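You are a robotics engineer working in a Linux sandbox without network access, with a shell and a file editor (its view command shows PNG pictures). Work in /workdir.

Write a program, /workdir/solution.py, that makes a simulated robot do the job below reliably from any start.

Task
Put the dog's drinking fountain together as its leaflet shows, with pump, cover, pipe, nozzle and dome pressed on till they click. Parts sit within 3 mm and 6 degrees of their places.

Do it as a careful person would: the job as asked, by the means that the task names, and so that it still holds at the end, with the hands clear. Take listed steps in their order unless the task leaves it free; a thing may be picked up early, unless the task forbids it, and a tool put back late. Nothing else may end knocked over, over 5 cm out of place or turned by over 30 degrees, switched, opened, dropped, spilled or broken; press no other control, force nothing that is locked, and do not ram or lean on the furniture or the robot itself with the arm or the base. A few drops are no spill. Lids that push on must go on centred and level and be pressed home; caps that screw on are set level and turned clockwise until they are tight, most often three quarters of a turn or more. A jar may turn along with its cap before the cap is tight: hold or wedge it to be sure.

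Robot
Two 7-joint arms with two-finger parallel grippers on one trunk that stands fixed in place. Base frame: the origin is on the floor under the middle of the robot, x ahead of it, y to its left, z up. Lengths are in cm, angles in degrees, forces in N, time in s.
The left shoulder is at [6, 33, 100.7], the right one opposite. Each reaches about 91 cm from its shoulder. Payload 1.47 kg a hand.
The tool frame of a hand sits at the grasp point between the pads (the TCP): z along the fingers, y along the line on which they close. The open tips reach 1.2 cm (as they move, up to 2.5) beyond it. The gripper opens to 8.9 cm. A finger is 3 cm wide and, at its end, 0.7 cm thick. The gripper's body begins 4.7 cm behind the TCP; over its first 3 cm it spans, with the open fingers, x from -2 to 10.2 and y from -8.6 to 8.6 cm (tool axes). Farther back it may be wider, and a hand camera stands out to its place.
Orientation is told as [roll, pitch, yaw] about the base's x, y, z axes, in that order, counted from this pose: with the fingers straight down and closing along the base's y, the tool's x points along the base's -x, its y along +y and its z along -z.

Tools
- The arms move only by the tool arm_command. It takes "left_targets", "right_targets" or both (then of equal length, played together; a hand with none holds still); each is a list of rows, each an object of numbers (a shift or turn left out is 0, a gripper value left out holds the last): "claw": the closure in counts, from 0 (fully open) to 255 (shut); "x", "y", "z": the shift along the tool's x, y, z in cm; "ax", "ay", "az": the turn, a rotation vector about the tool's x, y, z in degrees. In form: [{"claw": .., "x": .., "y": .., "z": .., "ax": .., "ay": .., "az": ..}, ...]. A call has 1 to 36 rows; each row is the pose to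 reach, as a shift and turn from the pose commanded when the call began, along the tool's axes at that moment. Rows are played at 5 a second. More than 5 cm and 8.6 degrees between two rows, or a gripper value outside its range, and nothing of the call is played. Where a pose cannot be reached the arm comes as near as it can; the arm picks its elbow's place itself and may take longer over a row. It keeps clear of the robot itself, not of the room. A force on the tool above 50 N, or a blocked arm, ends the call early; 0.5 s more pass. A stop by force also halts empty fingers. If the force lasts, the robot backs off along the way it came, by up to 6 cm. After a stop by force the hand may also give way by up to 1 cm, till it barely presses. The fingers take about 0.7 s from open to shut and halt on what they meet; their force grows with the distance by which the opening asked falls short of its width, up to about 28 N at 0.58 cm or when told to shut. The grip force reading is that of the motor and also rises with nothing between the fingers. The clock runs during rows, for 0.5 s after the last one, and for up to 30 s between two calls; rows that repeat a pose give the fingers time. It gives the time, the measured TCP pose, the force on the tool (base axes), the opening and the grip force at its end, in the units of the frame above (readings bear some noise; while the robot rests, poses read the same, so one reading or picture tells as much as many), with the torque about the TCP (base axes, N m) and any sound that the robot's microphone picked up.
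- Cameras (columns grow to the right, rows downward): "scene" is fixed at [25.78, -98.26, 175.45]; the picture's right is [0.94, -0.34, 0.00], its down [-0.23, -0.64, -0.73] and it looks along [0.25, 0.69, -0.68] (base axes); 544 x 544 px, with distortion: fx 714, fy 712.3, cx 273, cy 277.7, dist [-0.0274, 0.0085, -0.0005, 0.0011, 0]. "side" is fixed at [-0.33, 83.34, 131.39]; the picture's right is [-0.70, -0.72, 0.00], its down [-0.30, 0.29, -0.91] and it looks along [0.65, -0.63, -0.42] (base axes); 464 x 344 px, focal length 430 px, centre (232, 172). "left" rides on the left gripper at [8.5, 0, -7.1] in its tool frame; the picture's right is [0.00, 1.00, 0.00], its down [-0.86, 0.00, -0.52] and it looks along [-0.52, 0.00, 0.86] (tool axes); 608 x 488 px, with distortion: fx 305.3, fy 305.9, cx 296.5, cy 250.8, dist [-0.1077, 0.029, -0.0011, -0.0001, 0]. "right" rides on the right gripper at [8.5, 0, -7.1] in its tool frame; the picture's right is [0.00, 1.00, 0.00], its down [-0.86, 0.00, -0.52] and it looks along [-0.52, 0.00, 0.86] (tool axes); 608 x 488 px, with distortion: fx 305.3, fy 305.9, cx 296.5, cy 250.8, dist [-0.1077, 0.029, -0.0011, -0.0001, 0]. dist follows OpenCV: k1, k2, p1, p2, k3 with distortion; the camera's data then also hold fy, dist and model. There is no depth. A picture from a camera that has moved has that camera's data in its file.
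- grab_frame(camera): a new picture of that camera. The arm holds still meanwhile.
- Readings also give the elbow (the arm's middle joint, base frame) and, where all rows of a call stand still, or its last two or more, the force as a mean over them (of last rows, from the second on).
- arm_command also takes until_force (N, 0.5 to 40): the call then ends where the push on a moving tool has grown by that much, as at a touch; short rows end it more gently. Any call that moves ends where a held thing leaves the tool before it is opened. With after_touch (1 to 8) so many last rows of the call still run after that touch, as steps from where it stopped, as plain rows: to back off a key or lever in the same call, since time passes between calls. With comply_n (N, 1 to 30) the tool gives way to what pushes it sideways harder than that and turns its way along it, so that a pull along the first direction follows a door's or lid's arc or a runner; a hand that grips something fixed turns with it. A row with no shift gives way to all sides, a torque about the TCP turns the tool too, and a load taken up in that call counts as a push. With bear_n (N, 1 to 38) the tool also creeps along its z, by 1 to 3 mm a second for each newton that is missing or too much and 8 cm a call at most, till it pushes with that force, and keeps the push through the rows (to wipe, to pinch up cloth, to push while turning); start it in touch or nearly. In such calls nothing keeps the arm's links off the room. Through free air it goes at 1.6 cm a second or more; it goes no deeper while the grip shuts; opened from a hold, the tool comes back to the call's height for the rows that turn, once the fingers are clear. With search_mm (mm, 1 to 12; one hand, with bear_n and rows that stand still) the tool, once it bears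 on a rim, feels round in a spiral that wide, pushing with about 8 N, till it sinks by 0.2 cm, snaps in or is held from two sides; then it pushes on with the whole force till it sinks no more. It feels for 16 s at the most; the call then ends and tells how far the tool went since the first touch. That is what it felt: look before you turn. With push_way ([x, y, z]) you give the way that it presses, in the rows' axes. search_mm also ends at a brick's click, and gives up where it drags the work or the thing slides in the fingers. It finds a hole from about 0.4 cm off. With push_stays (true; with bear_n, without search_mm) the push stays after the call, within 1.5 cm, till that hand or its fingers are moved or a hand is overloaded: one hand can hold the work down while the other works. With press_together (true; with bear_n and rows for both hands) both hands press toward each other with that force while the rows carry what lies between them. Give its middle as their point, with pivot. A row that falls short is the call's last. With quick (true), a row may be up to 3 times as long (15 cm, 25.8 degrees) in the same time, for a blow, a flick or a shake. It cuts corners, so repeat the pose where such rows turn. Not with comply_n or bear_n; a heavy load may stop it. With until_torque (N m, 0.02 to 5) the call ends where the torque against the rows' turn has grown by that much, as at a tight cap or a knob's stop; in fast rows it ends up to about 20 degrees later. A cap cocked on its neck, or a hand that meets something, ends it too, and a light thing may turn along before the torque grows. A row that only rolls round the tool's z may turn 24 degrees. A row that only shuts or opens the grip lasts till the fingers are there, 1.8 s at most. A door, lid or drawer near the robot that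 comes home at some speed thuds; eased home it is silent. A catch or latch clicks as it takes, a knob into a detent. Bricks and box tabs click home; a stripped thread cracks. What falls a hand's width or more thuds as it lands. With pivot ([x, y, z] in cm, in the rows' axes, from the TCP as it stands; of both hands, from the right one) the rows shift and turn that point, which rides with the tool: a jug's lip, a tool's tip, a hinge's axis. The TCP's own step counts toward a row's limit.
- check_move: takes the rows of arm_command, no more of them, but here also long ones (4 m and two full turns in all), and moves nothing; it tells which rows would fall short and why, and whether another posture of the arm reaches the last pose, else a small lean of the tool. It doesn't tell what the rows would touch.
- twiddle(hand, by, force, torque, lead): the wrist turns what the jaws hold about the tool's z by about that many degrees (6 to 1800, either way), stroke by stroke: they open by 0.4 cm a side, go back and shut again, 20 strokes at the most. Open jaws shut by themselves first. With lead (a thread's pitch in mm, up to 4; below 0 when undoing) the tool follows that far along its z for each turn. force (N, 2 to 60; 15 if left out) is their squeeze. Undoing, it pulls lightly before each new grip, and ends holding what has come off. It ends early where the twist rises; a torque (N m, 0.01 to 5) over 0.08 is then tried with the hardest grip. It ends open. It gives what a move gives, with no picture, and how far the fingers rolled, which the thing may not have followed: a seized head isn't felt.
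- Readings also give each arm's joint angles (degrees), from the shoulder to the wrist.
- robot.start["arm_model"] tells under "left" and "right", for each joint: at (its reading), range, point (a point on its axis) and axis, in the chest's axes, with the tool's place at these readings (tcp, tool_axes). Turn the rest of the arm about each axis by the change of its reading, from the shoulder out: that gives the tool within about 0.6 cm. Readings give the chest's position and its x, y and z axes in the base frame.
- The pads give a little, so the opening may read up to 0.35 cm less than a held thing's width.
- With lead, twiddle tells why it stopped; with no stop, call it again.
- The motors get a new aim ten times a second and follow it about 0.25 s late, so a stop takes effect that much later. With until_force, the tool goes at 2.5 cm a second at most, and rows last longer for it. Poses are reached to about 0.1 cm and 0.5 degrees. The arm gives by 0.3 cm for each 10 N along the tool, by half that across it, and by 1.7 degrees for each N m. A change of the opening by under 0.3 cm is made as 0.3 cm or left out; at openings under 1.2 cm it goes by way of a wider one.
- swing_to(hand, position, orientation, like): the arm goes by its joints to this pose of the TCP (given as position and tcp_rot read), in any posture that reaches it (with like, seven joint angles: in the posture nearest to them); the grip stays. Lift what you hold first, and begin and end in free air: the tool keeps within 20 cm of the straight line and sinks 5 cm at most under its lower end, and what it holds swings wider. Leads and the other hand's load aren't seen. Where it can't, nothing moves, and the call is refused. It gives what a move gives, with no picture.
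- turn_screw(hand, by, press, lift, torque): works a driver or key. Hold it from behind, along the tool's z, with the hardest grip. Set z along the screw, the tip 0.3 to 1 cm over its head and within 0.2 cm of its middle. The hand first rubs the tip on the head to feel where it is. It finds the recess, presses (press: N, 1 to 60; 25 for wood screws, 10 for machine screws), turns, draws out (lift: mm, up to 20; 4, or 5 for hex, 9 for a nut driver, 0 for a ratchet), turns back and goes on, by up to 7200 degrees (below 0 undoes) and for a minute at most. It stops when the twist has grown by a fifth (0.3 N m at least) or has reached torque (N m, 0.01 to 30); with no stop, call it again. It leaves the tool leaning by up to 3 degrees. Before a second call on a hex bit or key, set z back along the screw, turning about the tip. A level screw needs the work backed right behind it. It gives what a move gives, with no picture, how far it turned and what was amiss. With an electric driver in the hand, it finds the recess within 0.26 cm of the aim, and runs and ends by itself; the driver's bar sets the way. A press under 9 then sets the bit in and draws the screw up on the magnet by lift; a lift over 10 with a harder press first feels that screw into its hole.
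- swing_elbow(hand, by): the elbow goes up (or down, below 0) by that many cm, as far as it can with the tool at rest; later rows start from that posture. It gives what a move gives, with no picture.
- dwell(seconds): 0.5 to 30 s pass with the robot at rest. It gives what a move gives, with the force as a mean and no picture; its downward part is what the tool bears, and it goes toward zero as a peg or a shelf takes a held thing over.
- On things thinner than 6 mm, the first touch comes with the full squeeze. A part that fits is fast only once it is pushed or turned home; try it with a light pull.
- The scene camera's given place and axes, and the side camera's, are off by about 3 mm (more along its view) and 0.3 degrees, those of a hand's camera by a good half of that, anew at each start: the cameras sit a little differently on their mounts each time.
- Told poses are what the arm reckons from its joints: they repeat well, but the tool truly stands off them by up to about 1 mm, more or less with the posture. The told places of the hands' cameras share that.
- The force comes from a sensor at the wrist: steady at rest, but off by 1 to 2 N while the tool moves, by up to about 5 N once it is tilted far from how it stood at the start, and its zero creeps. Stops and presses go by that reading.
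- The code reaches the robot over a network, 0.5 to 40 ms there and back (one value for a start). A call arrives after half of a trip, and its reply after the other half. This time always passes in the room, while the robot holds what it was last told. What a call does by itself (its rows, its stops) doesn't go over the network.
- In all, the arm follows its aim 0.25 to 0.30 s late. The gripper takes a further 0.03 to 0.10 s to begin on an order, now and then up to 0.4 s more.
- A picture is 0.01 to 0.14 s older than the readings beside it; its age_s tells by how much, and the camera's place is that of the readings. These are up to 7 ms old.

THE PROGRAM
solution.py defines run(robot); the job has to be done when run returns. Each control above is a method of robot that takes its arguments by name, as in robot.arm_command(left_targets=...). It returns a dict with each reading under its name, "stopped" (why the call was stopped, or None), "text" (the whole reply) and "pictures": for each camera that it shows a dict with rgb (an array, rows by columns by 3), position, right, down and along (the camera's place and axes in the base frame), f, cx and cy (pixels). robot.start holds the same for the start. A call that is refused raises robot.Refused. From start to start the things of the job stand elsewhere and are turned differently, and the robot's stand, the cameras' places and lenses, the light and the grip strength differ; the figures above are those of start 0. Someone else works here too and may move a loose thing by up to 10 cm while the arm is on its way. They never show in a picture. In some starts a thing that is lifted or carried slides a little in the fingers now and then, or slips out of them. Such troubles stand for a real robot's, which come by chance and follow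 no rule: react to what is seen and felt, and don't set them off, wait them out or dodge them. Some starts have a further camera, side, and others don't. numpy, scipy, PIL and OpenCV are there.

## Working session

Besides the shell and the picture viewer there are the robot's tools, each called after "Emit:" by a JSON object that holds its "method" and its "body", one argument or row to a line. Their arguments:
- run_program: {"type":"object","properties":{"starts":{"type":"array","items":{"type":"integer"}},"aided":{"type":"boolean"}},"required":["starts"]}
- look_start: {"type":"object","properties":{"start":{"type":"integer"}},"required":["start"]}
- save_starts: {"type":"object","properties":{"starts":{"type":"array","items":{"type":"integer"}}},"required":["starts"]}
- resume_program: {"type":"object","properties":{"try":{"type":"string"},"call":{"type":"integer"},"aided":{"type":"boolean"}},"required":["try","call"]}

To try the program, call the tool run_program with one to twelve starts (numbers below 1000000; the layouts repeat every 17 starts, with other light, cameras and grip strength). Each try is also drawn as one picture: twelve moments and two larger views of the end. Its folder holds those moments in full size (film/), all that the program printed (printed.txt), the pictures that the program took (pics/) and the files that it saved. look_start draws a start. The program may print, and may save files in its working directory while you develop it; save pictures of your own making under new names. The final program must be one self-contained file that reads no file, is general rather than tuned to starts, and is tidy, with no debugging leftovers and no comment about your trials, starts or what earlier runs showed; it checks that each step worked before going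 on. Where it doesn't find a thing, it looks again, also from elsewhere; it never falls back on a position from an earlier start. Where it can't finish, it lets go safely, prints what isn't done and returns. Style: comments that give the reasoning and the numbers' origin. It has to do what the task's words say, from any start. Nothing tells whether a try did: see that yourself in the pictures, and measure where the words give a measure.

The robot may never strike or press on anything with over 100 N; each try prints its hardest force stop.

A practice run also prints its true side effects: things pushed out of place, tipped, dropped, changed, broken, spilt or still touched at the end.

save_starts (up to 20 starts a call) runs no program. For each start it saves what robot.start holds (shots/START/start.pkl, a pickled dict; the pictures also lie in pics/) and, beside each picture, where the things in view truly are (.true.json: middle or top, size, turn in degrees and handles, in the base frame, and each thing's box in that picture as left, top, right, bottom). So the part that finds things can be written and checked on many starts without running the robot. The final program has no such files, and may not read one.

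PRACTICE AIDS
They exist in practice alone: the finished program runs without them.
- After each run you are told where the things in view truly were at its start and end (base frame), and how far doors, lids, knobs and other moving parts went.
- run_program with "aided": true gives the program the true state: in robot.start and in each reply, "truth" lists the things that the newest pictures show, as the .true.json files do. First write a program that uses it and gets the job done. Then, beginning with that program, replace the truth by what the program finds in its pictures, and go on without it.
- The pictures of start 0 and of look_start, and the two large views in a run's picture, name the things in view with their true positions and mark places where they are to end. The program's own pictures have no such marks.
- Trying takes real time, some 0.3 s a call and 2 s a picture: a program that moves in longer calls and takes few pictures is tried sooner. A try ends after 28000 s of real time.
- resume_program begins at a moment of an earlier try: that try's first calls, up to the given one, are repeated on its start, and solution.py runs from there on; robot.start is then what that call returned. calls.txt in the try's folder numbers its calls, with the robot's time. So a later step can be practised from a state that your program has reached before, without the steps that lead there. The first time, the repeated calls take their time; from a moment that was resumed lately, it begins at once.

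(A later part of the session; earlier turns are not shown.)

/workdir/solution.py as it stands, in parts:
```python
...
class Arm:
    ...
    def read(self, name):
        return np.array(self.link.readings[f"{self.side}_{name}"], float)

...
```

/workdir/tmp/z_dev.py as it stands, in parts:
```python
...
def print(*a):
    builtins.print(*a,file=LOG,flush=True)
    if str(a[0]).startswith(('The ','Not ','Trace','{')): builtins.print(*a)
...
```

View /workdir/tmp/o174.png

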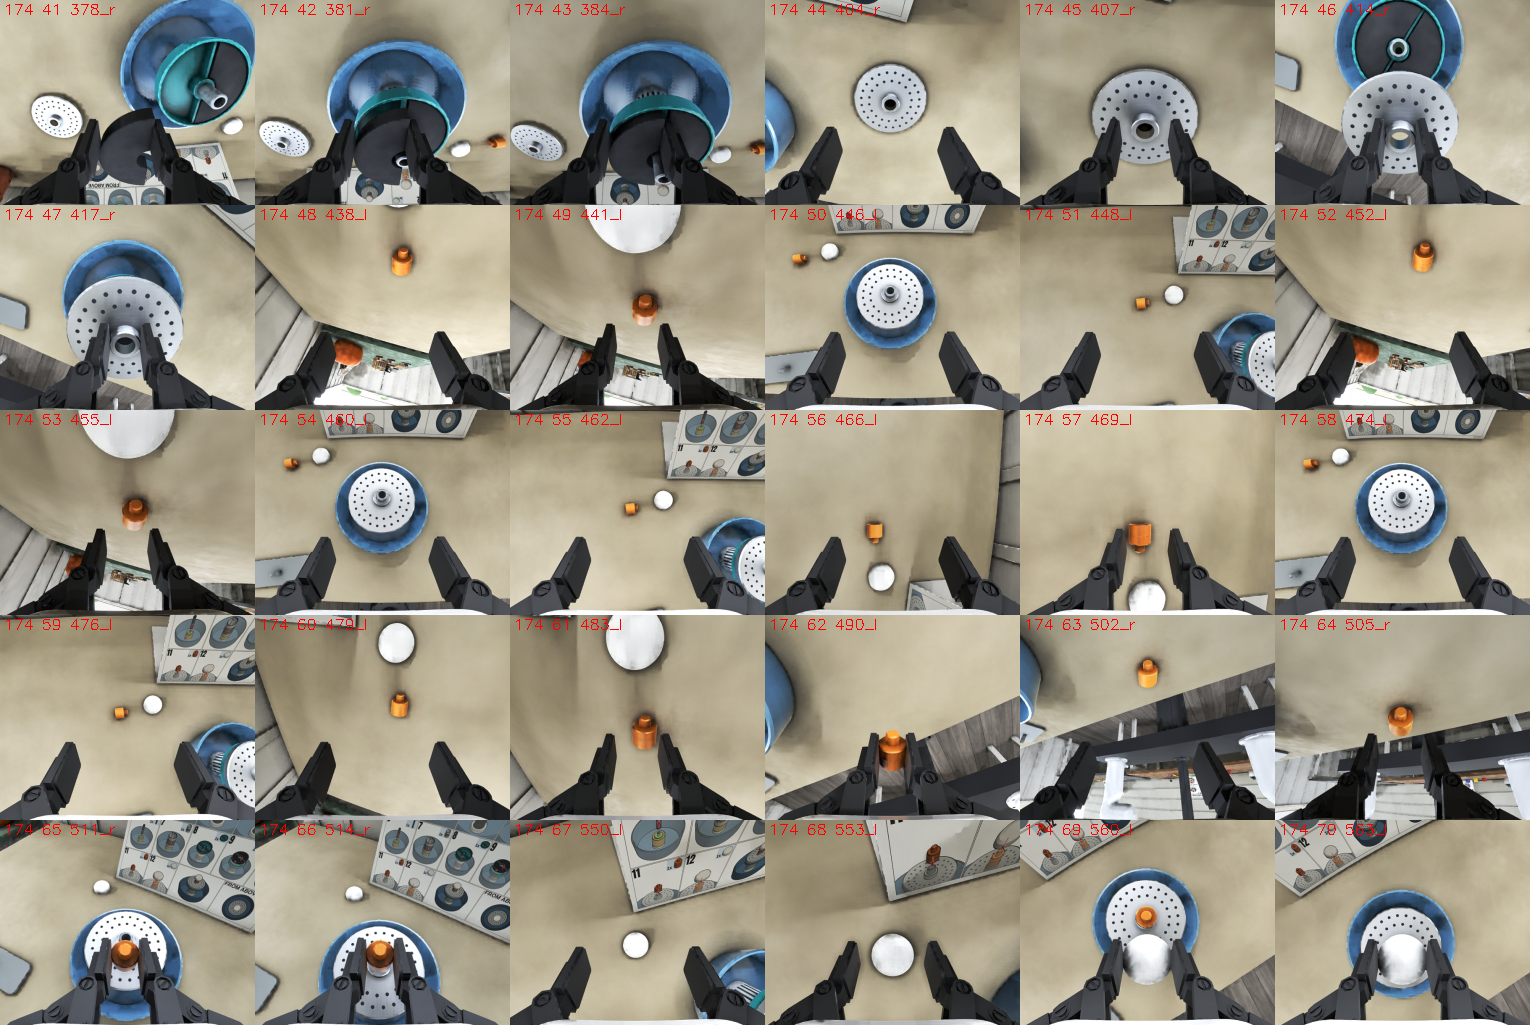

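View /workdir/tmp/ends.png

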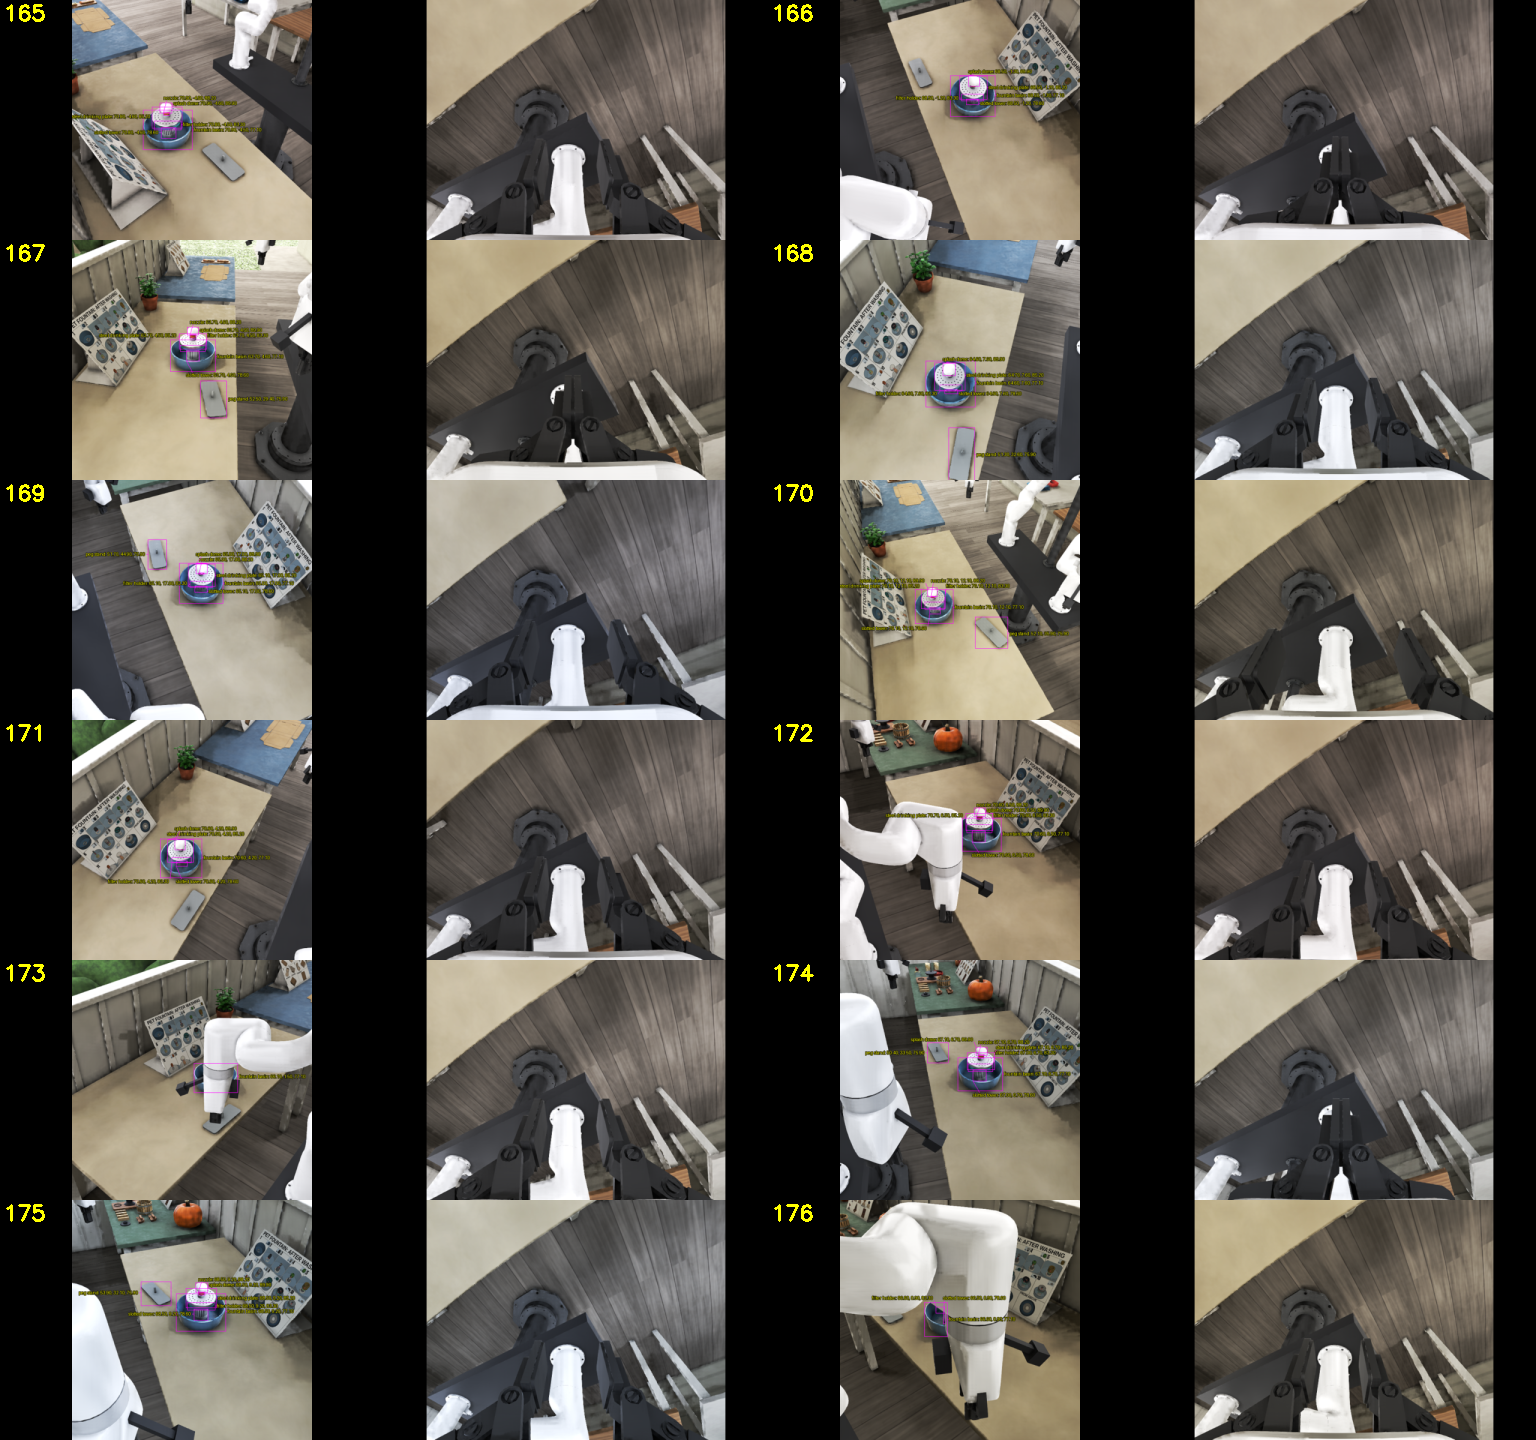

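```bash
cd /workdir && cmp solution.py runs/033_start176/solution.py && echo "identical to the tried file"; python3 -c "import ast;ast.parse(open('solution.py').read());print('parses')"; grep -n -E "^(import|from) " solution.py; echo "--- file access / debug / trial words:"; grep -n -i -E "open\(|imread|imwrite|pickle|np\.load|truth|debug|TODO|trial|earlier run|start [0-9]" solution.py; echo "--- prints:"; grep -n "print(" solution.py; sed -n 1,40p solution.py
```

```text
identical to the tried file
parses
13:from contextlib import suppress
14:from dataclasses import dataclass
15:from functools import cache
16:from itertools import product
18:import cv2
19:import numpy as np
20:from scipy import ndimage
21:from scipy.spatial.transform import Rotation
--- file access / debug / trial words:
--- prints:
1957:                print(f"The {kind.name}: {trouble}.")
1972:                print(f"In leaving: {trouble}.")
1983:        print("The fountain is put together.")
1986:        print(f"Not done: {trouble}. Still to be put on: {left or 'nothing'}.")
"""Puts the dog's drinking fountain together as its leaflet shows.

The parts are known by their shapes and paints, and are found by fitting those shapes to the edges in the hand
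cameras' pictures. For each step of the leaflet, a planner chooses an arm and a grasp that suit both the place where
the part lies and its seat; if there is none, the part is set down on the way and taken anew. Over the fountain, one
picture shows both the part in the fingers and its seat, so that the errors of arm and camera drop out. The part is
felt down its guide, let go, and pressed home with the fingertips: a push fit has to be heard to click, and any other
part has to be felt at its right height. Whatever does not go as it should raises Trouble, upon which the work is
looked over and the step is tried again.

The sections build on each other: poses, solids, the parts, the hand, pictures, the scene, the arm, planning, the job.
"""
from contextlib import suppress
from dataclasses import dataclass
from functools import cache
from itertools import product

import cv2
import numpy as np
from scipy import ndimage
from scipy.spatial.transform import Rotation

# ---------------------------------------------------------------------------------------------
# Poses are 4 x 4 matrices in the base frame; lengths are in cm and angles in degrees.
# ---------------------------------------------------------------------------------------------

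X, Y, Z = np.eye(3)


def shift(*by):
    pose = np.eye(4)
    pose[:3, 3] = by
    return pose


def turn(vector):
    """The rotation about `vector` by its length."""
    pose = np.eye(4)
    pose[:3, :3] = Rotation.from_rotvec(vector, degrees=True).as_matrix()
    return pose
```

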